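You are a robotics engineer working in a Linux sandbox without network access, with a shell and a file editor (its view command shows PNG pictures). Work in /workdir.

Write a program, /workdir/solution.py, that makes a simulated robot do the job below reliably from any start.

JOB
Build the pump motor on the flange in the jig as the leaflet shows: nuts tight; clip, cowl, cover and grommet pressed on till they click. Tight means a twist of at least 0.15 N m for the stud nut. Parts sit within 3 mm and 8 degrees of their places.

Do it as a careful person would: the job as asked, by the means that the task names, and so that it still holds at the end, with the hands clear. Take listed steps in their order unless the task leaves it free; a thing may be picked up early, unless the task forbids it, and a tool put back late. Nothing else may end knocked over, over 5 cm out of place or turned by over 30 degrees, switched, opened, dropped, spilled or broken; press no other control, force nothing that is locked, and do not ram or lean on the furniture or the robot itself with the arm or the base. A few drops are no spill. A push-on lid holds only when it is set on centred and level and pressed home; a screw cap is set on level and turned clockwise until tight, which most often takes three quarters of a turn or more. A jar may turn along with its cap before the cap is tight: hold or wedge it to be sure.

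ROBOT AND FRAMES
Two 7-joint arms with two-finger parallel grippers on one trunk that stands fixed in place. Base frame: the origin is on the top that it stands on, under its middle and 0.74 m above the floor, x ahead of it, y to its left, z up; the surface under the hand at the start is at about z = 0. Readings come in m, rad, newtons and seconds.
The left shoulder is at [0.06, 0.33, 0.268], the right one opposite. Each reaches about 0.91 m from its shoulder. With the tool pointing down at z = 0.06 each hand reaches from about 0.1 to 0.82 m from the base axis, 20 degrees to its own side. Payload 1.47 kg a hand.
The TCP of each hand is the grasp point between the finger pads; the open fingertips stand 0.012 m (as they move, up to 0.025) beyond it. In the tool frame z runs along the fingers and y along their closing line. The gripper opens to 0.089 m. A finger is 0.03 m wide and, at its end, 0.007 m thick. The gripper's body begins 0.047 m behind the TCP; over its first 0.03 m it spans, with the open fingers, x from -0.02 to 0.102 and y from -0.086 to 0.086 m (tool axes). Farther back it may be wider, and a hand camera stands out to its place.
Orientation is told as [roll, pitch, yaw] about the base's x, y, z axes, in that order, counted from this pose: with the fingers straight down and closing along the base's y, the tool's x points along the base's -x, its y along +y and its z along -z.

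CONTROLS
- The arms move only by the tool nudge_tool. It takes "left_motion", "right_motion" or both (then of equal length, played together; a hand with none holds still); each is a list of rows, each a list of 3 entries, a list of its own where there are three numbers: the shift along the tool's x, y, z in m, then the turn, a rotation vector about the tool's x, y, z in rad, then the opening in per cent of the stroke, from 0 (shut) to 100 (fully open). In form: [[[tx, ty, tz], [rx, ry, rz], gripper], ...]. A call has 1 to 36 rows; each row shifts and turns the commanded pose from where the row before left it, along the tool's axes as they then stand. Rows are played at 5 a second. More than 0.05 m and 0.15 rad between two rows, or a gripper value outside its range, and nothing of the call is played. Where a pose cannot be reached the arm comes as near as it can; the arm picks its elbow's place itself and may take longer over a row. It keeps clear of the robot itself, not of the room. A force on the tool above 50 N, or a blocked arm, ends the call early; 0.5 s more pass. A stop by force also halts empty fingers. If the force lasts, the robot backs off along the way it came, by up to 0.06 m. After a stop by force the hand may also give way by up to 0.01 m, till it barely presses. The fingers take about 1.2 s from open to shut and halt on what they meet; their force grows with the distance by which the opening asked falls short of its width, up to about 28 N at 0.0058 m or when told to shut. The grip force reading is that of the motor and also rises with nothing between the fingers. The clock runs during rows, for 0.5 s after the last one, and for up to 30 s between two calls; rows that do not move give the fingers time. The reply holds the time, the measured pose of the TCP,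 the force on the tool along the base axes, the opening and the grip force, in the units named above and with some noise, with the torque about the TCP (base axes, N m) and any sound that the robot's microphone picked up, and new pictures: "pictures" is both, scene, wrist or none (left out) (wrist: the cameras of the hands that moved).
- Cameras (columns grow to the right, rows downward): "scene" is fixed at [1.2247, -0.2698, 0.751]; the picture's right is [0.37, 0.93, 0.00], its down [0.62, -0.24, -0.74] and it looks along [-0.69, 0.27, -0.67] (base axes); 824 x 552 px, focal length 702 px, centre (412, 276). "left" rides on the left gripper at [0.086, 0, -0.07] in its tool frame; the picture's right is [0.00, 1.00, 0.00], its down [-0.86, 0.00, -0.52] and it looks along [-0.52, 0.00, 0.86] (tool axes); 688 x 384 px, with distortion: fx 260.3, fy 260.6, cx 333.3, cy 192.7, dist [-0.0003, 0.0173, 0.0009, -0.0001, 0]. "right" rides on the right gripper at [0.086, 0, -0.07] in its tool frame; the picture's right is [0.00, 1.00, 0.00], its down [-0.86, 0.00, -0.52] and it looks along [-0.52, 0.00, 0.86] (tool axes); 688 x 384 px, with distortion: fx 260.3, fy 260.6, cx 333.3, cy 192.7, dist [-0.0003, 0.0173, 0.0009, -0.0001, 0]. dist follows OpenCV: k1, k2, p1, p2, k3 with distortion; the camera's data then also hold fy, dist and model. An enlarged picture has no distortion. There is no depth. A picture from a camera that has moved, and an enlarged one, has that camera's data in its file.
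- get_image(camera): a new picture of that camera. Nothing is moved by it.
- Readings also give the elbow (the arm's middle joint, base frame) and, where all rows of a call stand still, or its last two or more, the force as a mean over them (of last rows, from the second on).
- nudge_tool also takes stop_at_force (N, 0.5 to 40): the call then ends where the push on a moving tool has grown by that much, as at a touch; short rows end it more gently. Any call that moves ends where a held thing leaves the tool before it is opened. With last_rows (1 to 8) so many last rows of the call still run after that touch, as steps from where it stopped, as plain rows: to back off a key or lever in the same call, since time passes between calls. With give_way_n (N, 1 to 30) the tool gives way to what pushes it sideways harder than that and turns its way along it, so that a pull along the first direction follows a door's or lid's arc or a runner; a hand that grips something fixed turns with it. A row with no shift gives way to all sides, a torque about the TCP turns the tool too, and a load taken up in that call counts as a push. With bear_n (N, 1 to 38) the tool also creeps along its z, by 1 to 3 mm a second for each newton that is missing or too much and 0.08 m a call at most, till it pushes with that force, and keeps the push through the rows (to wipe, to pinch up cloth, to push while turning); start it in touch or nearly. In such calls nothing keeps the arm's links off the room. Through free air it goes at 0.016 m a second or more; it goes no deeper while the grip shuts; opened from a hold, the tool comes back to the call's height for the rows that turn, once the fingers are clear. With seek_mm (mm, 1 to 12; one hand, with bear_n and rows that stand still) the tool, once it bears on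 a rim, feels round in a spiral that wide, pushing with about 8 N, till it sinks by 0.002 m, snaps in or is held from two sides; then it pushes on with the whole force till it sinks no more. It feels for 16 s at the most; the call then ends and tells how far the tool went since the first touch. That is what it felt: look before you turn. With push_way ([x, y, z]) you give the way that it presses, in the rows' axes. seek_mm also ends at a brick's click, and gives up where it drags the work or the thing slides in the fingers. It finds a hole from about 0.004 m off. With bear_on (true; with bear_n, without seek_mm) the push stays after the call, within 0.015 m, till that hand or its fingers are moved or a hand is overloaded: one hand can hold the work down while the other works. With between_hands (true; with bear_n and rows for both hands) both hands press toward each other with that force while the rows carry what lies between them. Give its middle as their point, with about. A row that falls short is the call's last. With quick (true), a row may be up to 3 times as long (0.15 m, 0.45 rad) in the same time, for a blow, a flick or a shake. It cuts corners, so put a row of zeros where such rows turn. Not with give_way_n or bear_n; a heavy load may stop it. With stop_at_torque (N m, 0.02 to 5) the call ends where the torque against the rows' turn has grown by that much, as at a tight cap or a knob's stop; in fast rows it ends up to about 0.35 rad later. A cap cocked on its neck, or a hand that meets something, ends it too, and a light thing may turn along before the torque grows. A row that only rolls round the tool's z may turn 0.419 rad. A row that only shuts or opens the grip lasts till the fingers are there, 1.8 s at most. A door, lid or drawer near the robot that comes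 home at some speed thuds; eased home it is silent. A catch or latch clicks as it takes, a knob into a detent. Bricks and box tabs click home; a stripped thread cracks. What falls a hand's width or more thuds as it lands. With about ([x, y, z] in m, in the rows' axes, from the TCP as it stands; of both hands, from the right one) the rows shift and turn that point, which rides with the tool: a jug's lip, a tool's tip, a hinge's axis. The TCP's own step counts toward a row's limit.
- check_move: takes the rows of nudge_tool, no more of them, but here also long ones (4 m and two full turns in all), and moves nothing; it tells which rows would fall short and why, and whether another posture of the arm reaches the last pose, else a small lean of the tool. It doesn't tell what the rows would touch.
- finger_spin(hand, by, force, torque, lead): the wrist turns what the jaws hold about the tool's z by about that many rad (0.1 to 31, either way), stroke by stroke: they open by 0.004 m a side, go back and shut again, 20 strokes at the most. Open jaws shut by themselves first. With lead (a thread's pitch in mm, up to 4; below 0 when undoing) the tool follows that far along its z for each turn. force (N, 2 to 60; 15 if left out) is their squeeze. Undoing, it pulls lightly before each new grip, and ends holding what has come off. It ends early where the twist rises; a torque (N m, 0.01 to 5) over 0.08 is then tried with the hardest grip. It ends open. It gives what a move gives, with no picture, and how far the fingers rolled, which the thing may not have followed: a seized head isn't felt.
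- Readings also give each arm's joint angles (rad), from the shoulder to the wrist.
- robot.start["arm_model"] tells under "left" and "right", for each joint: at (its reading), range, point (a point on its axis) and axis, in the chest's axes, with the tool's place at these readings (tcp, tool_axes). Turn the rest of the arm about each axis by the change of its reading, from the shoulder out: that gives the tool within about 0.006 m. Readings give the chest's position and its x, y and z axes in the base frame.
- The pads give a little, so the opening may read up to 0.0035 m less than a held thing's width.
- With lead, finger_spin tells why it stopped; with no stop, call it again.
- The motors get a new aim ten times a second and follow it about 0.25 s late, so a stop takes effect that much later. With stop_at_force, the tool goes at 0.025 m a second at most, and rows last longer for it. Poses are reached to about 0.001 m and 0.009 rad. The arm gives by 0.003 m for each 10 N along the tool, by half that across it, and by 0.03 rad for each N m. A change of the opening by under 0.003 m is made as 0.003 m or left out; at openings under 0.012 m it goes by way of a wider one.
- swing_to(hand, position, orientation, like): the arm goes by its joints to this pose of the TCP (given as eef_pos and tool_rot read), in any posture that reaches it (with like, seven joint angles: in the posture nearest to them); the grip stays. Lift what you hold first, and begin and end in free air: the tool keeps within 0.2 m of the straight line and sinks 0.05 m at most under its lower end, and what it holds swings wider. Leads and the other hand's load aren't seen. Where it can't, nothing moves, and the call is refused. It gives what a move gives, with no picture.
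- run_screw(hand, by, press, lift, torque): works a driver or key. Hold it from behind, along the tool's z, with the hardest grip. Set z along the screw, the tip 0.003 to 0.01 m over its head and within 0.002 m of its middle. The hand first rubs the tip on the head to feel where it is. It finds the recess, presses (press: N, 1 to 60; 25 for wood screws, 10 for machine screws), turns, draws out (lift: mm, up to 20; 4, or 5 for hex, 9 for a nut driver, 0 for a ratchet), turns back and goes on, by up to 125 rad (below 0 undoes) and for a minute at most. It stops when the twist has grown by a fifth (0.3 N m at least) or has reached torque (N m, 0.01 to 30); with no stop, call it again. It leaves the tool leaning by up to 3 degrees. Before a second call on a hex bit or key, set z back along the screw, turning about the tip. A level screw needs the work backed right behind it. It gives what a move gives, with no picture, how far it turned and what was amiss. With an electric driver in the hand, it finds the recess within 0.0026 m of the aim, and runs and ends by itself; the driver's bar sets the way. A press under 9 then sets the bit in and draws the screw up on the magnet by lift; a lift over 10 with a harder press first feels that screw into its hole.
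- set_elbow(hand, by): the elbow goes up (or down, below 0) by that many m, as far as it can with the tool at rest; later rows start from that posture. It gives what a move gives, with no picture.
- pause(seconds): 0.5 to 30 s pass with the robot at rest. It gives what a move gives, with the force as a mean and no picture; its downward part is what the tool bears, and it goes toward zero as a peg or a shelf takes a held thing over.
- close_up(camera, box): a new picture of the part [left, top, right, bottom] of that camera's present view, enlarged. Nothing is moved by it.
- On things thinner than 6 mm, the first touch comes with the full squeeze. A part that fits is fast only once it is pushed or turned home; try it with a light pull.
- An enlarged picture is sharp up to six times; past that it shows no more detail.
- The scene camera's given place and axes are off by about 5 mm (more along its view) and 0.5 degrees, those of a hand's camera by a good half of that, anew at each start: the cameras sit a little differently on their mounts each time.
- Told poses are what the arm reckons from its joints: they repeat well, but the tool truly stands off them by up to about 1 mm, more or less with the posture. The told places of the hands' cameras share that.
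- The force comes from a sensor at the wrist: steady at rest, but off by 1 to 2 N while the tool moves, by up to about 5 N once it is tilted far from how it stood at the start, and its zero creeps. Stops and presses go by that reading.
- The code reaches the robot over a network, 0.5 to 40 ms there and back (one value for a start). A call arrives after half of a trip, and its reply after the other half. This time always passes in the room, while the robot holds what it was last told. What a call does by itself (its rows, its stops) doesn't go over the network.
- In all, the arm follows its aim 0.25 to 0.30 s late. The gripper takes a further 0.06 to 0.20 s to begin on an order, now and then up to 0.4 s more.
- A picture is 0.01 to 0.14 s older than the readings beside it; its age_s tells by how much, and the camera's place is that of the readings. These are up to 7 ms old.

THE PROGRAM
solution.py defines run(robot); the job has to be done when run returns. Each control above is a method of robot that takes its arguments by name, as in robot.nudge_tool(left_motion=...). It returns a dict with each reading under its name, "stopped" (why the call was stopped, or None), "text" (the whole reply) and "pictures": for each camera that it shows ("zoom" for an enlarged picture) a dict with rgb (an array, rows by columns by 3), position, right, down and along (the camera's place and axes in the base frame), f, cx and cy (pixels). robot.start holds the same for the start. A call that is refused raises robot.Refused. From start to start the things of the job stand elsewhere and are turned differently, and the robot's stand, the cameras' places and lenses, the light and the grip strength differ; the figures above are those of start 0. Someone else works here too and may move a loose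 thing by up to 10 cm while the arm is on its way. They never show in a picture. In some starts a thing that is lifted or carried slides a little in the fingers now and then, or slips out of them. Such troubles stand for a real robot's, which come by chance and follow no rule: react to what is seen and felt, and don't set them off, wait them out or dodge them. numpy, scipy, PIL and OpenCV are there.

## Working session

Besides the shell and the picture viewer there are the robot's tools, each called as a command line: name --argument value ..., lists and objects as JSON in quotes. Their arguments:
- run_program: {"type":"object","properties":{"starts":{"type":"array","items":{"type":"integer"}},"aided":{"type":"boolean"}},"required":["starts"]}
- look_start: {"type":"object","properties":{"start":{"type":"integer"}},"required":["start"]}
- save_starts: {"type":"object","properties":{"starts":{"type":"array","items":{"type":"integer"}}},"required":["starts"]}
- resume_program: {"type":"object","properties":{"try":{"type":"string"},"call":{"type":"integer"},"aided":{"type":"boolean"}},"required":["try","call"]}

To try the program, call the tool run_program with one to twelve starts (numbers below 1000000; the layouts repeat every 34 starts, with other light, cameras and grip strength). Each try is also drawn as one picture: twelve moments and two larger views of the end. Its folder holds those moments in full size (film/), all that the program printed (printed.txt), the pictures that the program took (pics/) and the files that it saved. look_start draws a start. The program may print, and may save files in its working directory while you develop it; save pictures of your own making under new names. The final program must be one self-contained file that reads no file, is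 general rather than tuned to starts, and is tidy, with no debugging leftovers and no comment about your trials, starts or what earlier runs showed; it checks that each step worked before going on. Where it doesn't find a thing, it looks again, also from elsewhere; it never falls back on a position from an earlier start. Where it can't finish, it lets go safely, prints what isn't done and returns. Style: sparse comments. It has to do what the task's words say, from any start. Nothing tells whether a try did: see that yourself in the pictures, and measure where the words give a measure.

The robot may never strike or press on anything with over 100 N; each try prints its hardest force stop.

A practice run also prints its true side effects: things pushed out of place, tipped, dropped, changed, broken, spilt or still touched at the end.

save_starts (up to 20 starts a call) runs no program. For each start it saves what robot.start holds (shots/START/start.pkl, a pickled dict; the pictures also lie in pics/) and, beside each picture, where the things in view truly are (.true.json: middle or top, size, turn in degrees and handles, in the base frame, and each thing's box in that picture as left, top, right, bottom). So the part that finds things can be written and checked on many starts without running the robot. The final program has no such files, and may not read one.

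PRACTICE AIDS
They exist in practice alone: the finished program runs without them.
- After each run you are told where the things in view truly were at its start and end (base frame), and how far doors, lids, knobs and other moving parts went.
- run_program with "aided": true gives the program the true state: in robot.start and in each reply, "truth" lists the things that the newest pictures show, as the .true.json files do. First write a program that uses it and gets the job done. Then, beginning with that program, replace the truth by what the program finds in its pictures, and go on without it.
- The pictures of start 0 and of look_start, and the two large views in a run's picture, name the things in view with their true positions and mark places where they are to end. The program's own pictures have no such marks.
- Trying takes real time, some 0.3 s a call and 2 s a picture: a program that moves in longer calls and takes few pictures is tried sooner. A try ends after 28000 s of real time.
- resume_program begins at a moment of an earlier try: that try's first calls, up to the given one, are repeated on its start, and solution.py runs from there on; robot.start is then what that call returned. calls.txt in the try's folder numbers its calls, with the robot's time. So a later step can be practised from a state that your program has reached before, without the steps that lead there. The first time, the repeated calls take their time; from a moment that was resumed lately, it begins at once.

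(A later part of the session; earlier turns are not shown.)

```bash
cd /workdir && for f in fake.py t7.py x.sh lg.sh ov.py pic.py lib.py edit.py common.py; do echo "#### $f"; cat dev/$f; done; ls runs
```

```text
#### fake.py
import lib; from lib import *
from t3 import tpose
import os
lib._out[0]=open(os.devnull,'w')
room=pickle.load(open('/workdir/dev/room.pkl','rb'))
class Fake:
    class Refused(Exception): pass
    def __init__(s,i): s.start=start(i); s.r=dict(s.start,text=''); s.arms={k:Arm(s.start,k) for k in ('left','right')}; s.n=0
    def put(s,h,q):
        T=s.arms[h].poses(q)[0]; s.r=dict(s.r); s.r[h+'_joint angles']=list(q); s.r[h+'_eef_pos']=T[:3,3]; s.r[h+'_tool_rot']=Rotation.from_matrix(T[:3,:3]@DOWN).as_euler('xyz'); return s.r
    def swing_to(s,hand,position,orientation,like): s.n+=1; return s.put(hand,np.array(like))
    def nudge_tool(s,left_motion=None,right_motion=None,**k):
        h='left' if left_motion else 'right'; q=np.array(s.r[h+'_joint angles']); T=s.arms[h].poses(q)[0]
        for t,r,g in left_motion or right_motion:
            T=stepped(T,np.r_[t,r]); q=s.arms[h].solve(T[None],q)[0][0]; s.r[h+'_opening']=g/100*STROKE
        return s.put(h,q)
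def world(i,parts=True):
    c=Cell(Fake(i)); J,L,W=room[i]; J=min((J@level(yaw=k*np.pi/2) for k in range(4)),key=lambda T:abs(wrap(yaw_of(T)-yaw_of(L))))
    c.jig=Thing('jig',J); c.furniture=[*leaflet(L),Thing('wall',W,Shape().box((-1500, 1500), (-8, 45), (0, 520)))]
    if parts: c.loose=[Thing(*tpose(t)) for t in truth(i)]
    return c
#### t7.py
from fake import *
for i in map(int,sys.argv[1:]):
    c=world(i); b=Builder(c); out=[]; t=time.time()
    for h in c.hands: h.calibrated=True
    c.activate(c.hands[0]); c.activate(c.hands[1])
    for st in STEPS:
        ps=[p for p in c.loose if p.name==st.name]
        if not ps: out.append(st.name+':none'); c.built.append(Thing(st.name,b.seat(st))); continue
        r=next(((p,r) for p in ps if (r:=b.plan(st,p))),None); p=r[0] if r else ps[0]
        if not r:
            got=[]; b.take=lambda reach,part:got.append(reach); b.set_down=lambda *a:None
            try: b.move_nearer(p); out.append(f'{st.name}:move{p.place[:2].round(2)} t%.0f w%.0f/%.0f'%(np.degrees(np.pi-lean_of(got[0].pose)),got[0].grip.width,got[0].grip.tip))
            except Trouble: out.append(f'{st.name}:NO{p.place[:2].round(2)}')
        else:
            tl=np.degrees(np.pi-lean_of(r[1].pose))
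            if tl>1: out.append('%s t%.0f'%(st.name,tl))
            h=r[1].hand
            with c.other_parked(h,p.place):
                op,tip=(.033,.009) if st.name=='nut' else (st.span*MM,p.shape.height)
                c.forget(p)
                if not b.seat_options(h,st,None,[tool_pose((0,0,tip+fingertip(op)),y) for y in ALL_ROUND],op,4): out.append(st.name+':NOPRESS')
        c.forget(p); p.pose=b.seat(st); c.built.append(p)
    print(i,'%.0fs'%(time.time()-t),out,flush=True)
#### x.sh
#!/bin/bash
# x.sh run state experiment.py : builds solution.py with the experiment's run()
cd /workdir; dev/build.sh >/dev/null; cp runs/$( [[ $1 == *_* ]] && echo ${1/_/_start} || echo "$1*" )/state$2.pkl dev/resume.pkl
[ -n "$3" ] && cat $3 >> solution.py
python3 -m py_compile solution.py && rm -rf __pycache__
#### lg.sh
#!/bin/bash
# lg.sh run from to
awk -v a=$2 -v b=${3:-99999} '{n=substr($1,2)+0; if(n>=a&&n<=b)print}' $(ls -d /workdir/runs/$( [[ $1 == *_* ]] && echo ${1/_/_start} || echo "$1*" ))/log.txt | sed -E 's/^\[([0-9]+) [0-9]+s\] +/\1 /; s/ +/ /g; s/\[ /[/g; s/ \]/]/g; s/; the commanded pose.*//; s/stopped in row ([0-9]+) \([a-z]+ hand\): the force on the tool changed by as much as was asked/TOUCH\1/; s/ q \[[^]]*\]//' | cut -c1-${W:-230}
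#### ov.py
import sys; sys.path.insert(0,'/workdir/dev')
from lib import *
from pic import table
def rundir(r): return sorted(glob.glob('/workdir/runs/'+(r.replace('_','_start') if '_' in r else r+'*')))[0]
def notes(r):
    run=rundir(r); t=table(run); ns=pickle.load(open(run+'/fits.pkl','rb'))
    for n in ns: n['file']=t[n['number']][:-4]; n['run']=r
    return ns
def rebuild(n):
    p=loadpic(n['file']); m=Mount(p); v=View(p,m); m.pose=inverse(v.told)@n['camera']; m.bench=n.get('bench',m.bench)
    sc=[]
    for name,pose,tubes,boxes in n['screens']:
        s=Shape(); s.tubes,s.boxes=tubes,boxes; sc.append(Thing(name,pose,SHAPES.get(name,s)))
    v.screens=sc
    return v,Thing(n['name'],n['pose'])
def overlay(v,th,text='',K=1):
    im=cv2.resize((255*(v.rgb[:,:,::-1]/255.)**.7).astype(np.uint8),None,fx=K,fy=K,interpolation=cv2.INTER_CUBIC)
    pts,px,nn=shown_edges(v,th,[])
    if len(px):
        off,st=nearest_edges(v,px,nn,2); noise=np.hypot(.35,.04*MM*v.scale(th.middle))
        for q,o,s in zip(px,off,st):
            c=(0,255,0) if abs(o)<2.2*noise and s>.012 else (0,255,255) if abs(o)<2.2*noise and s>0 else (255,0,255)
            cv2.circle(im,tuple(int(x) for x in np.round(((q+.5)*K-.5)*16)),18,c,-1,cv2.LINE_AA,4)
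    cv2.putText(im,text,(5,18),0,.6,(0,0,255),2); return im
if __name__=='__main__':
    ns=notes(sys.argv[1]); out=[]
    for a in sys.argv[2:]:
        for n in ns:
            if str(n['number'])==a or a==n['tag']+':'+n['name'] or a==n['tag'] or a==str(n['number'])+n['tag']:
                v,th=rebuild(n); out.append(overlay(v,th,'%d %s %s %.2f'%(n['number'],n['tag'],n['name'],n['support'])))
    k=len(out); cols=1 if k==1 else 2 if k<=6 else 3 if k<=12 else 4
    mont(out,'/workdir/pics/m.png',cols,1 if cols<=2 else .75 if cols==3 else .55)
#### pic.py
import sys,glob,os
sys.path.insert(0,'/workdir/dev')
from mont import mont
def table(run):
    calls=[l.split() for l in open(run+'/calls.txt')]
    nums=[int(c[0]) for c in calls if c and c[0].isdigit() and 'close_up' in c]
    if os.path.exists(run+'/pics.pkl'): nums=__import__('pickle').load(open(run+'/pics.pkl','rb'))
    files=sorted(glob.glob(run+'/pics/*_zoom.png'),key=lambda f:int(os.path.basename(f).split('_')[0]))
    return dict(zip(nums[::-1],files[::-1]))
if __name__=='__main__':
    r=sys.argv[1]; run=sorted(glob.glob('/workdir/runs/'+(r.replace('_','_start') if '_' in r else r+'*')))[0]
    t=table(run); fs=[t[int(a)] for a in sys.argv[2:]]
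    n=len(fs); cols=1 if n==1 else 2 if n<=6 else 3 if n<=12 else 4
    mont(fs,'/workdir/pics/m.png',cols,1 if cols<=2 else 0.75 if cols==3 else 0.55,1.3)
#### lib.py
import sys,glob,time; sys.path.insert(0,'/workdir/dev')
from common import *
from mont import mont
for _f in sorted(glob.glob('/workdir/src/[0-8]*.py')): exec(compile(open(_f).read(),_f,'exec'))
#### edit.py
def sub(f,a,b):
    f='/workdir/src/'+f.split('/')[-1]; s=open(f).read(); assert s.count(a)==1,(f,s.count(a),a); open(f,'w').write(s.replace(a,b))
def between(f,a,b,new):
    f='/workdir/src/'+f.split('/')[-1]; s=open(f).read(); i=s.index(a); j=s.index(b,i) if b else len(s); open(f,'w').write(s[:i]+new+s[j:])
#### common.py
import pickle, json, numpy as np, glob, cv2
np.set_printoptions(precision=4,suppress=True,linewidth=200)
def start(i): return pickle.load(open(f'/workdir/shots/{i}/start.pkl','rb'))
def truth(i):
    th={}
    for c in ['scene','left','right']:
        for t in json.load(open(f'/workdir/shots/{i}/pics/000_{c}.true.json'))['things']:
            th[(t['name'],tuple(t['centre']))]=t
    return list(th.values())
def loadpic(path):
    d=json.load(open(path+'.json'))
    for k in ('position','right','down','along'): d[k]=np.array(d[k])
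    d['rgb']=cv2.imread(path+'.png')[:,:,::-1].copy()
    return d
def ray(p,u,v):
    d=p['right']*(u-p['cx'])/p['f']+p['down']*(v-p['cy'])/p.get('fy',p['f'])+p['along']; return p['position'],d/np.linalg.norm(d)
def tri(obs):
    A=np.zeros((3,3));b=np.zeros(3)
    for p,u,v in obs:
        c,d=ray(p,u,v); M=np.eye(3)-np.outer(d,d); A+=M; b+=M@c
    return np.linalg.solve(A,b)
def onz(p,u,v,z=0):
    c,d=ray(p,u,v); return c+d*(z-c[2])/d[2]
def zooms(run): return [loadpic(f[:-4]) for f in sorted(glob.glob(f'/workdir/runs/{run}/pics/*zoom.png'))]
001_start0
003_start0
004_start5
005_start4
006_start4
007_start4
008_start0
008_start8
008_start9
009_start4
010_start4
011_start4
012_start4
013_start4
014_start4
015_start4
016_start4
017_start4
018_start4
019_start4
020_start4
021_start4
022_start1
022_start3
022_start5
022_start7
023_start1
023_start3
023_start5
023_start7
024_start3
024_start7
025_start3
026_start3
027_start3
```

View /workdir/start0/pics/000_scene.png

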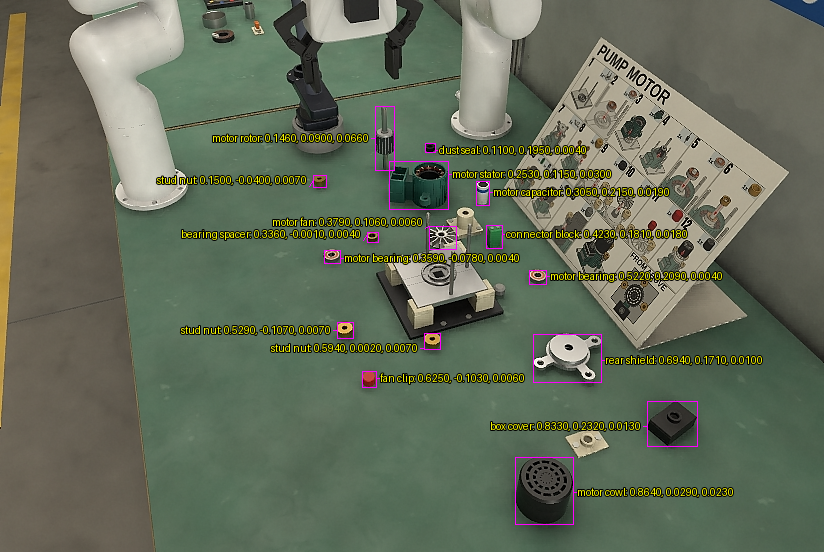

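```bash
cd /workdir && for r in 022_start1 022_start3 022_start5 022_start7 023_start1 023_start3 023_start5 023_start7; do echo "== $r"; grep -E "TROUBLE|FAILED|DONE|NOT HOME" runs/$r/log.txt | cut -c1-140; done
```

```text
== 022_start1
== 022_start3
[185 183s] TROUBLE the rotor slipped out of the right hand
== 022_start5
== 022_start7
[82 64s] TROUBLE the bearing slipped out of the left hand
== 023_start1
[92 95s] TROUBLE the bearing slipped out of the right hand
[155 173s] TROUBLE the bearing does not go in
[174 202s] TROUBLE the bearing is not where it was
[289 319s] TROUBLE the bearing slipped out of the left hand
[397 427s] TROUBLE the bearing is nowhere to be seen
[504 535s] TROUBLE the bearing is nowhere to be seen
[607 638s] TROUBLE the bearing is nowhere to be seen
[724 745s] TROUBLE the bearing is nowhere to be seen
[724 745s] FAILED bearing the bearing is nowhere to be seen
== 023_start3
[90 96s] TROUBLE the bearing is not where it was
[461 1367s] TROUBLE the nut slipped out of the right hand
[649 2052s] NOT HOME clip
[723 2237s] NOT HOME cowl
[751 2283s] TROUBLE the connector has shifted in the fingers
[919 2665s] NOT HOME cover
[1002 2896s] TROUBLE the grommet does not go in
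[1092 3137s] TROUBLE the grommet does not go in
[1178 3381s] TROUBLE the grommet does not go in
[1266 3643s] TROUBLE the grommet does not go in
[1355 3921s] TROUBLE the grommet does not go in
[1371 3941s] TROUBLE the grommet is not where it was
[1492 4054s] TROUBLE the grommet is nowhere to be seen
[1620 4182s] TROUBLE the grommet is nowhere to be seen
[1620 4182s] FAILED grommet the grommet is nowhere to be seen
== 023_start5
== 023_start7
[399 897s] TROUBLE the nut slipped out of the left hand
[432 939s] TROUBLE a nut is not on its stud
[447 953s] TROUBLE the fingers missed the nut
[459 964s] TROUBLE the nut is not where it was
[466 970s] TROUBLE the nut is not where it was
[481 984s] TROUBLE the nut has shifted in the fingers
[496 1005s] TROUBLE the nut is not where it was
[502 1010s] TROUBLE the nut is not where it was
[502 1010s] FAILED nut the nut is not where it was
```

```bash
cd /workdir && W=200 dev/lg.sh 023_3 208 290
```

```text
208 SEATED rotor 0.68 [-0.03 -0.11 12.04] 12.5
208 STATE 3 call 208
209 try bearing 0.67
210 confirm bearing [0.54 0.54] [373.82 -248.52 -0.01] moved [0.5 0.33 -0.01]
210 take bearing right tilt 0.0 26 11.61 0.06
211 r t 208.2 p [400.1 -50. 193.3] err [-0.2 -0.1 0.1] a [0.1 -0.1 -0.] F [0.1 0.4 0.2] w 36.7/0N T [-0.05 0.01 -0.01]
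212 r t 209.4 p [400.4 -49.5 243.2] err [0.3 0.53 -0.14] a [-0. -0. 0.] F [0.1 0.5 0.1] w 36.7/0N T [-0.06 0.03 -0.01]
213 r t 213.3 p [374.5 -248.2 90.1] err [0.69 0.32 0.15] a [0.2 0.1 -0.1] F [0.2 0.6 0.2] w 36.7/0N T [-0.08 0.03 -0.01]
214 confirm bearing [0.7 0.7] [374.09 -248.03 0.16] moved [0.27 0.49 0.17]
215 r t 214.4 p [373. -248.5 40.6] err [-1.09 -0.47 0.4] a [-0.3 0.1 -0.2] F [-0.1 0.2 0.4] w 36.7/0N T [-0.02 0.01 -0.01]
216 confirm bearing [0.65 0.65] [374.14 -248.13 0.5] moved [0.04 -0.1 0.34]
217 r t 215.3 p [374.2 -247.7 40.4] err [0.06 0.43 -0.2] a [-0. -0.4 0.3] F [0.1 0.2 0.3] w 36.7/0N T [-0.02 0.02 -0.01]
218 r t 216.4 p [374.6 -247.5 28.3] err [0.46 0.63 -0.02] a [-0. -0.4 0.3] F [0. 0.6 0.6] w 36.7/0N T [-0.08 0.01 -0.01]
219 r t 217.8 p [374.7 -247.5 28.3] err [0.56 0.63 -0.02] a [0.4 -0.2 0.3] F [-0.1 0.7 0.5] w 25.9/28N T [-0.1 0. 0.]
220 held bearing 0.96 [0.11 0.6 0.01] [0. -0. 0.] slide 0.52 swing 0.41
221 r t 219.2 p [374.5 -247.8 40.1] err [0.36 0.33 -0.22] a [0.4 -0.2 0.4] F [0.3 0.3 -0.3] w 25.9/28N T [-0.03 0.05 -0.01]
222 r t 220.0 p [374.7 -247.9 48.5] err [0.56 0.23 0.18] a [0.4 -0.2 0.4] F [0.4 0.5 0.2] w 25.9/28N T [-0.07 0.06 0.]
223 held bearing 0.95 [0.06 -0.12 0.21] [0.03 -0.06 -0.] slide 0.58 swing 0.47
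224 r t 222.0 p [374.2 -248.4 90.5] err [0.06 -0.27 -1.34] a [0.2 0. 0.3] F [0.2 0.3 0.] w 25.9/28N T [-0.05 0.02 0.]
224 insert bearing release 99.0 camera -89.71 merit 4.52
225 r t 224.7 p [400.2 -49.7 244.5] err [0.29 -0.22 -0.4] a [0.1 0. 0.2] F [0. 0.3 -0.2] w 25.9/27N T [-0.04 0. 0.]
226 r t 226.4 p [400.6 -49.5 195.8] err [0.68 -0.03 0.88] a [0.1 0. 0.2] F [0.2 0.5 -0.3] w 25.9/28N T [-0.06 0.04 0.]
227 r t 227.2 p [398.8 -49.1 194.7] err [-1.14 0.35 -0.31] a [0.1 0. -0.3] F [0.2 0.2 -0.1] w 25.9/28N T [-0.03 0.04 0.]
228 jig 0.84 [0.01 -0. -0.09] -359.97
229 mate rotor 0.72 [0.05 -0.08 12. -0.12 -0.3 144.] -150.0
230 held bearing 0.93 [-0.04 0.45 0.18] [-0.06 -0.07 -0.] slide 0.59 swing 0.49
231 r t 228.4 p [399.8 -49.9 175.] err [0.14 -0.75 -1.1] a [-0.1 -0. 0.3] F [0.3 0.7 -0.2] w 25.9/28N T [-0.1 0.04 0.]
232 r t 234.0 p [400.4 -49.1 126.] err [0.81 0.19 -1.1] a [-0.1 -0. 0.3] F [-0.1 0.3 0.1] w 25.9/27N T [-0.06 0. -0.01]
232 lowered [-0.89 -0.29 97.9]
234 r t 235.7 p [400.4 -49.1 126.3] err [0.81 0.19 -0.8] a [-0.1 -0. 0.3] F [-0.1 0.5 0.1] w 28.8/0N T [-0.07 -0.01 0.]
235 r t 236.7 p [400.3 -48.6 138.9] err [0.71 0.69 -0.52] a [-0. -0. 0.3] F [0.3 0.7 0.1] w 28.8/0N T [-0.1 0.05 -0.02]
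236 r t 238.1 p [400.9 -49.2 186.2] err [1.31 0.09 -1.15] a [-0. -0. 0.3] F [0. 0.4 -0.1] w 28.8/0N T [-0.05 0. -0.01]
237 r t 239.5 p [400.9 -49.2 186.2] err [1.31 0.09 -1.15] a [-0.1 -0. 0.3] F [0. 0.5 -0.1] w 13.0/0N T [-0.07 0.01 -0.01]
238 r t 240.3 p [400.3 -49.7 200.2] err [0.59 0.03 0.5] a [-0. 0.2 0.1] F [0.1 0.6 0.] w 13.0/0N T [-0.08 0.02 -0.01]
239 r t 241.7 p [399.8 -50.2 135.6] err [0.07 -0.49 -0.1] a [0.2 -0.1 0.1] F [-0.1 0.4 0.2] w 13.0/0N T [-0.06 -0.02 -0.01]
240 r t 243.3 p [399.6 -49.4 129.1] err [-0.13 0.31 12.3] a [0.1 -0. 0.1] F [0. 0.5 0.8] w 13.0/0N T [-0.11 0.05 0.] TOUCH6
241 r t 244.1 p [399.3 -49.4 129.1] err [0.88 0.96 4.02] a [0.2 -0.3 -0.] F [0.1 0.3 7.1] w 13.0/0N T [-0.15 0.06 0.01]
242 r t 244.9 p [399.7 -49.4 129.1] err [1.31 1.25 4.98] a [0.2 -0.2 -0.1] F [-1.8 0.3 9.3] w 13.0/0N T [-0.11 0.16 0.01]
243 r t 245.7 p [399.5 -49.4 129.1] err [1.84 1.17 5.] a [0.2 -0.2 -0.2] F [-0.6 -0.1 8.9] w 13.0/0N T [-0.14 0.11 0.]
243 pressed bearing [96.3 96.3] force 8.7 clicks 0
244 r t 246.4 p [399.5 -49.4 129.1] err [0. 0. 0.] a [0. -0. -0.2] F [0.3 0.8 0.7] w 13.0/0N T [-0.1 0.02 0.]
245 r t 247.6 p [399.4 -49.8 154.] err [-0.1 -0.4 -0.1] a [0.1 -0.1 -0.2] F [0. 0. -0.2] w 13.0/0N T [0. 0. 0.]
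246 r t 249.0 p [399.5 -49.8 154.] err [0. -0.4 -0.1] a [0.1 -0.1 -0.2] F [0. -0.1 -0.2] w 39.6/0N T [0.01 0. 0.]
247 SEATED bearing 0.95 [-0.1 -0.26 96.26] 96
248 r t 250.2 p [399.5 -50.1 185.6] err [0. -0.7 -0.42] a [0.1 -0.1 -0.2] F [-0.1 0.7 0.] w 39.6/0N T [-0.1 -0.01 -0.01]
248 STATE 4 call 248
248 take spacer right tilt 0.0 18 13.76 0.06
249 r t 251.8 p [399.6 -50.1 185.5] err [0.1 -0.7 -0.52] a [0.1 -0.1 -0.2] F [0. 0.6 0.] w 29.5/0N T [-0.09 0. -0.01]
250 r t 253.0 p [399.3 -49. 236.1] err [0.26 0.31 0.37] a [-0. -0. -0.2] F [0.1 0.3 0.] w 29.5/0N T [-0.03 0.02 -0.01]
251 r t 255.3 p [572.1 -181.8 91.1] err [0.89 -0.01 0.47] a [0. 0.3 -0.1] F [0.4 0.2 -0.2] w 29.5/0N T [-0.03 0.05 0.01]
252 confirm spacer [0.69 0.69] [570.83 -181.76 0.53] moved [-0.38 0.03 0.46]
253 r t 256.4 p [569.8 -181.3 40.8] err [-1.03 0.46 -0.36] a [-0.2 -0.3 -0.1] F [0. 0.2 0.2] w 29.5/0N T [-0.03 0.01 0.]
254 confirm spacer [0.62 0.62] [570.56 -181.63 0.68] moved [-0.27 0.13 0.15]
255 r t 257.3 p [571.3 -181.6 41.] err [0.74 0.03 0.2] a [0.3 -0. 0.4] F [0.3 0.1 -0.1] w 29.5/0N T [-0.02 0.05 -0.01]
256 r t 258.4 p [571. -182.2 27.3] err [0.44 -0.57 -0.34] a [-0.4 0.1 -0.2] F [0.5 0.2 0.3] w 29.5/0N T [-0.03 0.07 -0.01]
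257 r t 259.6 p [570.5 -181.6 27.4] err [-0.06 0.03 -0.24] a [-0.4 0.1 -0.2] F [0.1 0.2 0.3] w 17.6/28N T [-0.01 0.04 0.]
258 held spacer 0.96 [-0.16 -0.13 -0.04] [-0. -0. -0.] slide 0.34 swing 0.42
259 r t 261.2 p [570.3 -181.8 39.5] err [-0.26 -0.17 -0.14] a [-0.4 0.1 -0.2] F [0.1 0.5 -0.3] w 17.6/28N T [-0.08 0.03 0.01]
260 r t 262.0 p [570.2 -182.2 47.8] err [-0.36 -0.57 0.16] a [-0.4 0.1 -0.2] F [0.4 0.4 -0.2] w 17.6/27N T [-0.06 0.05 0.]
261 held spacer 0.89 [-0.22 0.13 0.27] [-0.12 -0.11 0.] slide 0.43 swing 0.52
262 r t 263.3 p [569.7 -181.7 90.4] err [-0.86 -0.07 -0.39] a [-0.4 0.1 -0.2] F [0.2 0.4 0.5] w 17.6/28N T [-0.05 0.04 -0.01]
262 insert spacer release 104.0 camera -30.19 merit 6.33
263 r t 265.7 p [399.9 -49.9 243.] err [0.51 -0.42 -0.78] a [0. -0.2 0.] F [0.2 0.1 0.2] w 17.6/28N T [-0.01 0.03 0.]
264 r t 267.4 p [399.2 -49.5 194.3] err [-0.2 -0.03 0.5] a [-0. -0.3 0.] F [0. 0.4 0.2] w 17.6/28N T [-0.05 0. -0.01]
265 r t 268.2 p [399.3 -49.6 194.2] err [-0.12 -0.14 0.34] a [0. -0.2 -0.] F [0.1 0.4 0.2] w 17.6/28N T [-0.06 0.03 -0.01]
266 jig 0.86 [-0.28 0.03 0.25] 359.96
267 mate rotor 0.8 [-0. -0.17 12. -0.27 -0.21 144.] -150.0
268 held spacer 0.92 [0.26 -0.28 -0.16] [0.05 0.05 -0.] slide 0.24 swing 0.47
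269 r t 269.4 p [400.1 -49.4 175.1] err [0.35 -0.27 0.16] a [0. -0.1 0.] F [0. 0.3 0.1] w 17.6/28N T [-0.04 -0.01 0.]
270 r t 274.5 p [399.6 -49.4 131.8] err [-0.03 -0.18 0.86] a [0. -0.1 0.] F [0.2 0.3 0.2] w 17.6/28N T [-0.04 0.04 0.]
270 lowered [-0.17 0.05 104.86]
272 r t 275.8 p [399.5 -49.4 131.7] err [-0.13 -0.18 0.76] a [0. -0.1 0.] F [0.2 0.2 0.4] w 21.6/0N T [-0.02 0.04 0.]
273 r t 276.7 p [399.7 -49.4 146.7] err [0.07 -0.18 1.36] a [-0. -0.2 0.] F [0.2 0.5 0.1] w 21.6/0N T [-0.07 0.03 -0.01]
274 r t 277.9 p [399.7 -49.4 186.6] err [0.07 -0.18 0.66] a [0. -0.1 0.] F [0.3 0.4 -0.1] w 21.6/0N T [-0.05 0.05 -0.01]
275 r t 279.3 p [399.8 -49.2 186.5] err [0.17 0.02 0.56] a [0. -0.1 0.] F [0.4 0.4 0.] w 13.0/0N T [-0.06 0.05 -0.01]
276 r t 280.1 p [399.6 -49.9 200.1] err [0.16 -0.2 0.11] a [0.2 0. -0.2] F [0.1 0.3 -0.4] w 13.0/0N T [-0.07 0.03 0.]
277 r t 281.3 p [399.6 -50.2 143.1] err [0.15 -0.51 0.2] a [-0.1 0.1 -0.1] F [0.2 0.5 0.2] w 13.0/0N T [-0.08 0.04 -0.01]
278 r t 283.1 p [399.6 -49.8 137.1] err [0.15 -0.11 12.05] a [-0.1 0.1 -0.1] F [0.3 0.5 1.] w 13.0/0N T [-0.06 0.05 -0.01] TOUCH6
279 r t 283.8 p [399.4 -49.8 137.] err [0.97 0.97 3.93] a [0.2 -0.4 0.] F [0.2 0.2 6.4] w 13.0/0N T [-0.09 0.06 -0.01]
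280 r t 284.6 p [399.8 -50.1 136.9] err [1.69 1.16 5.37] a [0.2 -0.4 0.] F [-0.6 0.7 8.3] w 13.0/0N T [-0.08 0.07 -0.01]
281 r t 285.4 p [399.5 -49.8 136.9] err [2. 1.25 5.89] a [0.3 -0.5 0.] F [-0.1 0.1 9.9] w 13.0/1N T [-0.1 0.05 -0.01]
281 pressed spacer [104.05 103.85] force 9.7 clicks 0
282 r t 286.1 p [399.3 -50. 137.1] err [-0.2 -0.2 0.2] a [0.1 -0.1 -0.1] F [0.1 0.6 1.3] w 13.0/0N T [-0.09 0.03 -0.01]
283 r t 287.3 p [399.8 -49.4 161.6] err [0.3 0.4 -0.3] a [0. -0.2 -0.1] F [0.5 0.4 0.] w 13.0/0N T [-0.08 0.07 0.]
284 r t 288.5 p [399.9 -49.4 161.6] err [0.4 0.4 -0.3] a [0. -0.2 -0.1] F [0.4 0.4 0.] w 39.6/0N T [-0.08 0.07 0.]
285 SEATED spacer 0.95 [-0.03 -0.01 104.56] 104
286 r t 289.5 p [399.3 -49.8 186.6] err [-0.2 0. 0.19] a [0. -0.2 -0.1] F [0.5 0.5 0.] w 39.6/0N T [-0.07 0.08 -0.01]
286 STATE 5 call 286
286 take shield right tilt 0.0 54.4 14.45 0.05
287 l t 292.0 p [5.1 96.8 480.5] err [-0.38 0.15 0.04] a [0. 0. -0.] F [0.1 0.1 -0.1] w 88.9/0N T [-0.01 0.03 0.]
288 l t 293.6 p [-117.1 168.4 479.6] err [-0.13 0.41 -0.39] a [-0.1 -0.4 -0.] F [0.1 0.1 0.4] w 88.9/0N T [-0.01 0.03 -0.01]
289 l t 294.8 p [-116.7 168.4 369.8] err [0.27 0.41 -0.2] a [0. -0.3 0.1] F [0. 0.1 0.6] w 88.9/0N T [-0.02 0.02 -0.01]
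290 r t 296.2 p [399.4 -49.8 186.5] err [-0.1 0. 0.09] a [0. -0.2 -0.1] F [0.4 0.5 0.] w 67.0/0N T [-0.07 0.06 -0.02]
```

```bash
cd /workdir && export W=190; dev/lg.sh 022_3 178 186; echo; dev/lg.sh 022_7 76 83; echo; dev/lg.sh 023_1 86 93; echo;  dev/lg.sh 023_1 283 290; echo; dev/lg.sh 023_3 454 462; echo; dev/lg.sh 023_7 392 400; echo; grep -h "held" runs/02[23]*/log.txt | awk '{print}' | grep -v "slide 0\.\|slide 1\.[0-2]" | cut -c1-160 | head -50
```

```text
178 r t 170.6 p [536.9 179.5 128.5] err [0.05 -0.36 -0.41] a [0.2 0.2 0.3] F [-0.1 0.3 0.3] w 21.2/0N T [-0.04 -0.01 0.01]
179 r t 172.0 p [536.9 179.5 128.3] err [0.05 -0.36 -0.61] a [0.2 0.2 0.3] F [-0.1 0.4 0.2] w 9.7/28N T [-0.05 0. 0.01]
179 hold [0.36 -0.22 128.19] planned [0. 0. 128.8]
180 gripped rotor [0.67] [0.02 -0.13 -0.03] [-0. 0. 0.]
181 r t 173.6 p [536.6 179.6 140.5] err [-0.25 -0.26 -0.41] a [0.2 0.2 0.3] F [0.4 0.2 -3.2] w 9.7/28N T [-0.02 0.06 0.]
182 r t 174.5 p [537.2 180.1 149.8] err [0.35 0.24 -1.11] a [0.2 0.2 0.3] F [0.6 0. -3.1] w 9.7/28N T [-0.01 0.09 0.01]
183 lifted rotor [0.73 0.44 0.33 0.54 0.31] [0.37 0.13 -0.52] [0.15 0.01 -0.]
184 r t 176.4 p [536.2 179. 211.8] err [-0.65 -0.86 -85.23] a [0.3 0.1 0.3] F [0.3 0.2 -3.6] w 9.7/28N T [-0.03 0.06 0.] right hand out of reach, approached as far as the arm can: row 5 (row
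184 insert rotor release 13.0 camera -44.67 merit 6.6
185 r t 178.8 p [534.8 144. 258.3] err [134.75 193.87 -2.89] a [0.9 0.6 -135.2] F [0. -0.3 1.6] w 0.0/20N T [0.05 0. 0.01] heard: thud stopped (right hand): the held thing left the tool
185 TROUBLE the rotor slipped out of the right hand
186 r t 180.4 p [533.8 144.6 255.4] err [-1. 0.6 -2.9] a [-0.2 0.2 -0.2] F [0.1 0.2 0.] w 50.0/0N T [-0.02 0.01 0.]

76 l t 54.9 p [384. -210.2 28.1] err [0.41 0.16 0.14] a [-0. 0. 0.4] F [0. -0.4 0.] w 26.0/28N T [0.06 0. 0.01]
76 hold [0.16 0.41 27.95] planned [0. 0. 27.81]
77 gripped bearing [0.95] [0.23 -0.59 0.01] [-0. 0. 0.]
78 l t 56.5 p [384.2 -210.3 40.5] err [0.61 0.06 0.54] a [-0. 0. 0.4] F [-0.1 -0.3 -0.4] w 26.0/27N T [0.04 -0.01 0.]
79 l t 57.3 p [383.9 -210. 50.4] err [0.31 0.36 0.44] a [-0. 0. 0.4] F [0. -0.5 0.] w 26.0/28N T [0.07 -0.01 0.02]
80 lifted bearing [0.95 0.95 0.32 0.22 0.23] [0.11 0.08 -0.01] [0.02 -0. -0.]
81 l t 58.4 p [383.9 -209.8 71.8] err [0.31 0.56 -0.31] a [-0. 0. 0.4] F [-0.1 -0.3 -0.5] w 26.0/28N T [0.05 -0.01 0.01]
81 insert bearing release 44.0 camera 45.41 merit 5.47
82 l t 60.6 p [470.8 -74.2 157.2] err [-29.12 -123.65 -56.13] a [0.2 -0.2 -60.9] F [0.6 -1.4 0.8] w 0.0/23N T [0.24 0.04 0.01] heard: thud stopped (left hand): the held thing left the tool
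82 TROUBLE the bearing slipped out of the left hand
83 l t 63.0 p [475.4 -71.8 160.1] err [4.6 2.4 2.9] a [-0.2 -0.4 0.4] F [0.1 -0.3 0.1] w 50.0/0N T [0.04 0.02 0.]

86 r t 61.9 p [352.5 -156.9 28.6] err [0.08 -0.11 0.78] a [-0.2 -0.1 0.4] F [-0.2 0. 0.3] w 38.3/0N T [0.01 -0.03 0.03]
87 r t 63.2 p [352.5 -156.9 28.6] err [0.08 -0.11 0.78] a [-0.2 -0.2 0.4] F [-0.2 -0.2 0.3] w 26.1/28N T [0. -0.05 0.02]
88 held bearing 0.92 [-0.02 -0.16 -0.01] [0. -0. -0.] slide 0.79 swing 0.29
89 r t 64.6 p [352.4 -157.1 40.3] err [-0.02 -0.31 0.48] a [-0.3 -0.1 0.4] F [0.1 0. -0.3] w 26.1/28N T [0. 0.01 0.02]
90 r t 65.4 p [352. -157.2 47.7] err [-0.42 -0.41 -0.12] a [-0.2 -0.2 0.4] F [-0.1 0. -0.1] w 26.1/28N T [0. -0.02 0.01]
91 held bearing 0.9 [0.06 -0.36 -0.41] [0.06 -0.03 0.] slide 0.51 swing 0.27
92 r t 66.8 p [351.7 -157.1 117.2] err [-0.72 -0.31 -61.09] a [-0.2 -0.2 0.4] F [-0.2 0. -0.2] w 0.0/21N T [-0.01 -0.02 0.02] stopped in row 5 (right hand): the held thing left the tool
92 TROUBLE the bearing slipped out of the right hand
93 r t 68.2 p [352.1 -156.9 174.3] err [0.4 0.2 0.02] a [0. 0. 0.] F [-0.1 0. 0.] w 0.0/20N T [0. -0.01 0.]

283 held bearing 0.87 [0.11 -0.33 -0.] [0. 0. -0.] slide 0.75 swing 0.31
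284 l t 228.3 p [352.2 -157.6 40.2] err [-0.11 -0.03 0.24] a [-0.3 0.1 0.4] F [-0.2 -0.2 -0.4] w 26.1/28N T [0.03 -0.04 0.]
285 l t 229.0 p [352.5 -157.8 48.3] err [0.19 -0.23 0.34] a [-0.2 0.1 0.4] F [0. -0.1 -0.5] w 26.1/28N T [0.02 -0.01 0.]
286 held bearing 0.86 [0.31 0.14 -0.06] [0.09 0.04 0.] slide 0.43 swing 0.32
287 l t 231.4 p [352.3 -158.2 177.8] err [-0.01 -0.63 0.05] a [0.3 0. 0.5] F [0. 0. 0.] w 26.1/27N T [0.01 -0.01 -0.01]
287 insert bearing release 44.0 camera 135.41 merit 5.36
288 l t 233.0 p [400.2 -49.9 223.4] err [-0.08 0.53 0.1] a [0.1 0.1 0.] F [0.1 -0.4 -0.2] w 25.7/28N T [0.05 0. 0.01]
289 l t 233.7 p [400.4 -49.9 223.4] err [0.11 0.54 50.08] a [0.1 0.2 -0.1] F [-0.1 -0.3 0.1] w 0.0/23N T [0.04 -0.02 0.] heard: thud stopped (left hand): the held thing left the tool
289 TROUBLE the bearing slipped out of the left hand
290 l t 235.3 p [400.3 -49.9 223.1] err [-0.1 0. -0.3] a [0. 0. 0.] F [0.3 -0.1 0.1] w 50.2/0N T [0.02 0.03 -0.01]

454 r t 764.7 p [710.3 -13.8 35.9] err [-0.22 0.01 0.25] a [0.1 0.1 0.] F [0.3 0.5 0.4] w 35.3/0N T [-0.09 0.05 0.]
455 r t 766.1 p [710.1 -13.4 36.] err [-0.42 0.41 0.35] a [0.1 -0.1 -0.] F [0.3 0.1 0.3] w 21.6/28N T [-0.07 0.04 -0.01]
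456 held nut 0.73 [0.02 -0.65 -0.01] [-0. -0. -0.] slide 0.39 swing 0.11
457 r t 767.7 p [709.7 -14.2 47.5] err [-0.82 -0.39 -0.15] a [0.1 -0.1 -0.] F [0.2 0.6 0.1] w 21.6/27N T [-0.1 0.03 -0.02]
458 r t 768.5 p [710.1 -14.2 55.1] err [-0.42 -0.39 -0.55] a [-0. -0. -0.] F [0.4 0.7 -0.1] w 21.6/28N T [-0.12 0.05 -0.01]
459 held nut 0.83 [-0.26 0.26 0.03] [-0.52 -0.36 -0.14] slide 0.51 swing 0.72
460 r t 769.9 p [709.7 -14.4 101.2] err [-0.82 -0.59 0.13] a [-0. -0. -0.] F [0.2 0.4 -0.1] w 21.6/28N T [-0.06 0.02 -0.01]
460 insert nut release 108.0 camera -90.14 merit 6.36
461 r t 771.9 p [606. -23.3 102.9] err [57.38 9.8 1.7] a [-1.6 0.8 -19.8] F [0.3 0.2 0.5] w 0.0/20N T [-0.07 0.02 -0.01] stopped (right hand): the held thing left the tool
461 TROUBLE the nut slipped out of the right hand
462 r t 773.5 p [606.2 -22.2 102.9] err [0.2 1.1 0.] a [0.1 -0. 0.1] F [0.1 0.7 0.3] w 49.7/0N T [-0.12 0.02 0.]

392 l t 545.8 p [609.9 136.3 33.2] err [-0.43 0.63 -0.35] a [0.3 -0.3 -0.2] F [0.5 -0.8 0.5] w 21.3/28N T [0.12 0.07 0.01]
393 held nut 0.92 [-0.08 -0.15 -0.02] [0. -0. -0.] slide 0.79 swing 0.4
394 l t 547.4 p [610.4 135.5 45.2] err [0.07 -0.17 -0.35] a [0.3 -0.3 -0.2] F [0.6 -0.6 0.1] w 21.3/28N T [0.09 0.08 0.]
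395 l t 548.1 p [609.8 135.7 53.3] err [-0.53 0.03 -0.25] a [0.3 -0.3 -0.2] F [0.5 -0.7 0.] w 21.3/28N T [0.11 0.07 0.01]
396 held nut 0.93 [-0.33 0. -0.03] [-0.01 -0.25 0.] slide 0.58 swing 0.48
397 l t 549.3 p [609.4 135.8 97.2] err [-0.93 0.13 -0.57] a [0.2 -0.2 -0.2] F [0.5 -0.4 -0.2] w 21.3/28N T [0.07 0.07 0.01]
397 insert nut release 108.0 camera -15.24 merit 6.44
398 l t 551.2 p [452.3 50.5 307.3] err [-0.57 0.12 0.25] a [0. 0.1 -0.] F [0.7 -0.7 -0.3] w 21.3/28N T [0.1 0.09 0.01]
399 l t 552.6 p [452.6 50.4 197.] err [-0.27 0.02 -0.05] a [0.1 0.2 -0.] F [0.5 -0.7 0.2] w 0.0/20N T [0.11 0.06 0.01] heard: thud stopped (left hand): the held thing left the tool
399 TROUBLE the nut slipped out of the left hand
400 l t 554.1 p [452.7 50.5 197.1] err [0.1 0.1 0.1] a [0. 0. 0.] F [0.7 -0.8 0.2] w 50.0/0N T [0.12 0.08 0.01]
400 take nut left tilt 0.0 22.2 15.05 0.06

[96 74s]   held bearing [0.91 0.92 0.2  0.23 0.2 ] [-0.33 -0.17 -0.36] [ 0.02 -0.12  0.  ]
[102 81s]   held bearing [0.94 0.95 0.31 0.18 0.25] [ 0.67 -0.51 -0.49] [0.09 0.07 0.  ]
[144 120s]   held stator [0.66 0.42 0.31 0.32 0.33] [-0.08  0.14  0.59] [-0.14 -0.18 -0.02]
[155 142s]      r t 144.2 p [397.5 -48.1 124.3] err [ 1.64  4.81 12.56] a [ 0.5 -0.4 -0.2] F [-1.4 -0.4  3.3] w 50.8/0N T [-0.11 -0.01 -0.03] q [-0.04  2.87] st
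[159 149s]      r t 148.8 p [396.8 -48.7 117.4] err [5.08 3.69 9.12] a [-0.  -1.2  0.3] F [-3.4  2.8  3.5] w 56.2/2N T [-0.02  0.12  0.02] q [-0.04  2.89] stopp
[160 151s]      r t 150.1 p [395.  -47.6 115.4] err [1.14 0.68 2.24] a [ 0.2 -0.  -0.1] F [-0.9  1.2  1.4] w 55.4/0N T [-0.04  0.01  0.  ] q [-0.04  2.89] stopp
[169 169s]      r t 159.6 p [396.2 -47.9 117.1] err [-0.9  1.2  4. ] a [-0.4 -0.3  0.2] F [-2.9  3.2  2.9] w 50.8/0N T [-0.04  0.15  0.01] q [-0.03  2.89] stopp
[185 183s]      r t 178.8 p [534.8 144.  258.3] err [134.75 193.87  -2.89] a [   0.9    0.6 -135.2] F [ 0.  -0.3  1.6] w 0.0/20N T [0.05 0.   0.01] q [0.05 0.79
[204 201s]   held rotor [0.75 0.6  0.49 0.52 0.44] [0.29 0.12 0.2 ] [-0.18  0.12  0.  ]
[89 71s]   held bearing [0.91 0.92 0.29 0.17 0.2 ] [ 0.17 -0.19  0.14] [0.09 0.12 0.  ]
[82 64s]      l t 60.6 p [470.8 -74.2 157.2] err [ -29.12 -123.65  -56.13] a [  0.2  -0.2 -60.9] F [ 0.6 -1.4  0.8] w 0.0/23N T [0.24 0.04 0.01] q [0.01 0.52] h
[102 79s]   held bearing [0.89 0.91 0.38 0.27 0.3 ] [0.16 0.18 0.24] [0.1  0.07 0.  ]
[140 117s]   held stator [0.67 0.38 0.36 0.39 0.34] [0.35 0.12 0.06] [0.16 0.06 0.25]
[152 138s]      l t 140.5 p [499.3  51.6 124.6] err [ 3.97 -2.   16.9 ] a [-0.6 -0.4  0.1] F [-3.1  1.6 10.5] w 50.3/5N T [ 0.23  0.35 -0.03] q [0.06 1.56] stop
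[153 140s]      l t 141.8 p [499.2  51.7 124.5] err [ 2.44 -1.55  5.16] a [-0.   0.2  0.1] F [ 0.  -0.6  0.5] w 54.7/0N T [ 0.09  0.   -0.01] q [0.06 1.55] stop
[179 166s]   held rotor [0.87 0.77 0.58 0.46 0.42] [0.15 0.14 0.05] [-0.07  0.07  0.  ]
[216 204s]   held bearing [0.9  0.91 0.36 0.27 0.22] [-0.28  0.38  0.53] [0.01 0.15 0.  ]
[328 338s]   held spacer [0.81 0.74 0.41 0.39 0.36] [ 0.02 -0.08 -0.01] [ 0.12  0.02 -0.  ]
[439 493s]   held shield [0.62 0.56 0.29 0.27 0.24] [ 0.07 -0.29  0.07] [-0.05  0.17 -0.07]
[452 521s]      l t 438.6 p [498.2  51.5 141.4] err [ 4.08 -3.41 18.11] a [-0.3 -0.7  0.4] F [-1.   0.4  3. ] w 16.0/1N T [0.12 0.1  0.  ] q [ 0.05 -1.79] stopp
[474 542s]   held nut [0.9  0.9  0.41 0.34 0.33] [-0.57 -0.23 -0.21] [-0.11 -0.24 -0.  ]
[509 732s]   held nut [0.9  0.92 0.39 0.28 0.23] [-0.2   0.42  0.29] [-0.16 -0.34 -0.  ]
[92 95s]      r t 66.8 p [ 351.7 -157.1  117.2] err [ -0.72  -0.31 -61.09] a [-0.2 -0.2  0.4] F [-0.2  0.  -0.2] w 0.0/21N T [-0.01 -0.02  0.02] q [0.07 2.09] s
[103 106s]   held bearing 0.91 [0.68 0.05 0.09] [0. 0. 0.] slide 1.64 swing 0.21
[106 109s]   held bearing 0.85 [-0.25 -0.47 -0.11] [ 0.1  -0.04  0.  ] slide 1.39 swing 0.3
[111 117s]   held bearing 0.91 [0.13 0.56 1.04] [-0.4   0.12 -0.  ] slide 2.3 swing 0.2
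[120 128s]   held bearing 0.89 [-0.26 -0.13 -0.06] [-0.07 -0.09  0.  ] slide 2.13 swing 0.31
[124 133s]   held bearing 0.89 [-0.09  0.01 -0.07] [ 0.    0.08 -0.  ] slide 2.03 swing 0.27
[128 138s]   held bearing 0.87 [ 0.01 -0.35 -0.11] [-0.05  0.12 -0.  ] slide 1.94 swing 0.3
[132 143s]   held bearing 0.86 [0.07 0.05 0.1 ] [ 0.12 -0.05  0.  ] slide 2.06 swing 0.19
[136 149s]   held bearing 0.85 [ 0.16  0.51 -0.15] [ 0.2  -0.92  0.  ] slide 2.05 swing 0.94
[144 159s]   held bearing 0.86 [-0.38 -0.75  0.29] [ 0.17 -1.58  0.01] slide 2.19 swing 2.53
[154 172s]   held bearing 0.89 [0.05 0.46 0.06] [ 0.02 -0.11  0.  ] slide 2.23 swing 2.64
[289 319s]      l t 233.7 p [400.4 -49.9 223.4] err [ 0.11  0.54 50.08] a [ 0.1  0.2 -0.1] F [-0.1 -0.3  0.1] w 0.0/23N T [ 0.04 -0.02  0.  ] q [-0.06  0.05] he
[184 227s]   held rotor 0.7 [ 0.17  0.18 -0.39] [ 0.11 -0.15 -0.  ] slide 1.43 swing 0.63
[347 517s]      r t 355.4 p [396.6 -52.9 141.4] err [-0.2 -1.   0.8] a [-0.   0.2  0.1] F [-0.3 -0.1  3.4] w 20.2/0N T [-0.07  0.02 -0.01] q [ 0.13 -1.68] stopp
[461 1367s]      r t 771.9 p [606.  -23.3 102.9] err [57.38  9.8   1.7 ] a [ -1.6   0.8 -19.8] F [0.3 0.2 0.5] w 0.0/20N T [-0.07  0.02 -0.01] q [ 0.01 -0.93] s
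[527 1775s]   held seal 0.55 [-1.32  0.37  1.16] [ 0.06 -0.49  0.01] slide 2.01 swing 0.42
[720 2233s]      r t 1180.2 p [397.9 -56.2 179.2] err [0.1 0.  2.7] a [ 0.5 -0.4 -0. ] F [0.3 3.1 3.2] w 27.4/0N T [-0.15  0.13 -0.06] q [ 0.03 -2.23] stopped i
[736 2250s]   held connector 0.62 [-1.76 -0.04  2.56] [-0.21  1.42 -0.17] slide 3.46 swing 1.43
[743 2260s]   held connector 0.65 [-0.17  0.03  0.44] [-0.36  0.04  0.06] slide 3.88 swing 1.57
[751 2283s]   held connector 0.64 [-0.34  0.33  0.23] [-0.06 -0.1  -0.06] slide 4.26 swing 1.5
[917 2663s]      r t 1375.1 p [398.5   2.9 148.4] err [-0.2  0.  -6.4] a [ 0.1  0.1 -0.2] F [0.3 1.1 0.6] w 19.4/0N T [-0.14  0.04 -0.01] q [ 0.   -1.05] stoppe
[935 2683s]   held grommet 0.63 [-1.03  0.01  0.87] [ 0.06  0.63 -0.  ] slide 1.31 swing 0.52
[1119 3169s]   held grommet 0.54 [-0.24 -0.07  0.43] [0.03 0.72 0.  ] slide 1.71 swing 1.0
[1127 3198s]   held grommet 0.57 [ 0.17  0.03 -0.06] [-0.06  0.27  0.  ] slide 1.56 swing 1.21
[1143 3255s]   held grommet 0.61 [-0.6  -0.21  1.39] [ 0.08  0.75 -0.  ] slide 1.85 swing 1.42
[1152 3288s]   held grommet 0.61 [ 0.09  0.15 -0.25] [-0.07  0.07  0.  ] slide 1.64 swing 1.46
[1161 3318s]   held grommet 0.57 [-0.09 -0.28 -0.36] [ 0.02  0.01 -0.  ] slide 1.65 swing 1.48
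[1169 3348s]   held grommet 0.63 [0.34 0.1  0.27] [ 0.14 -0.16 -0.  ] slide 1.38 swing 1.38
```

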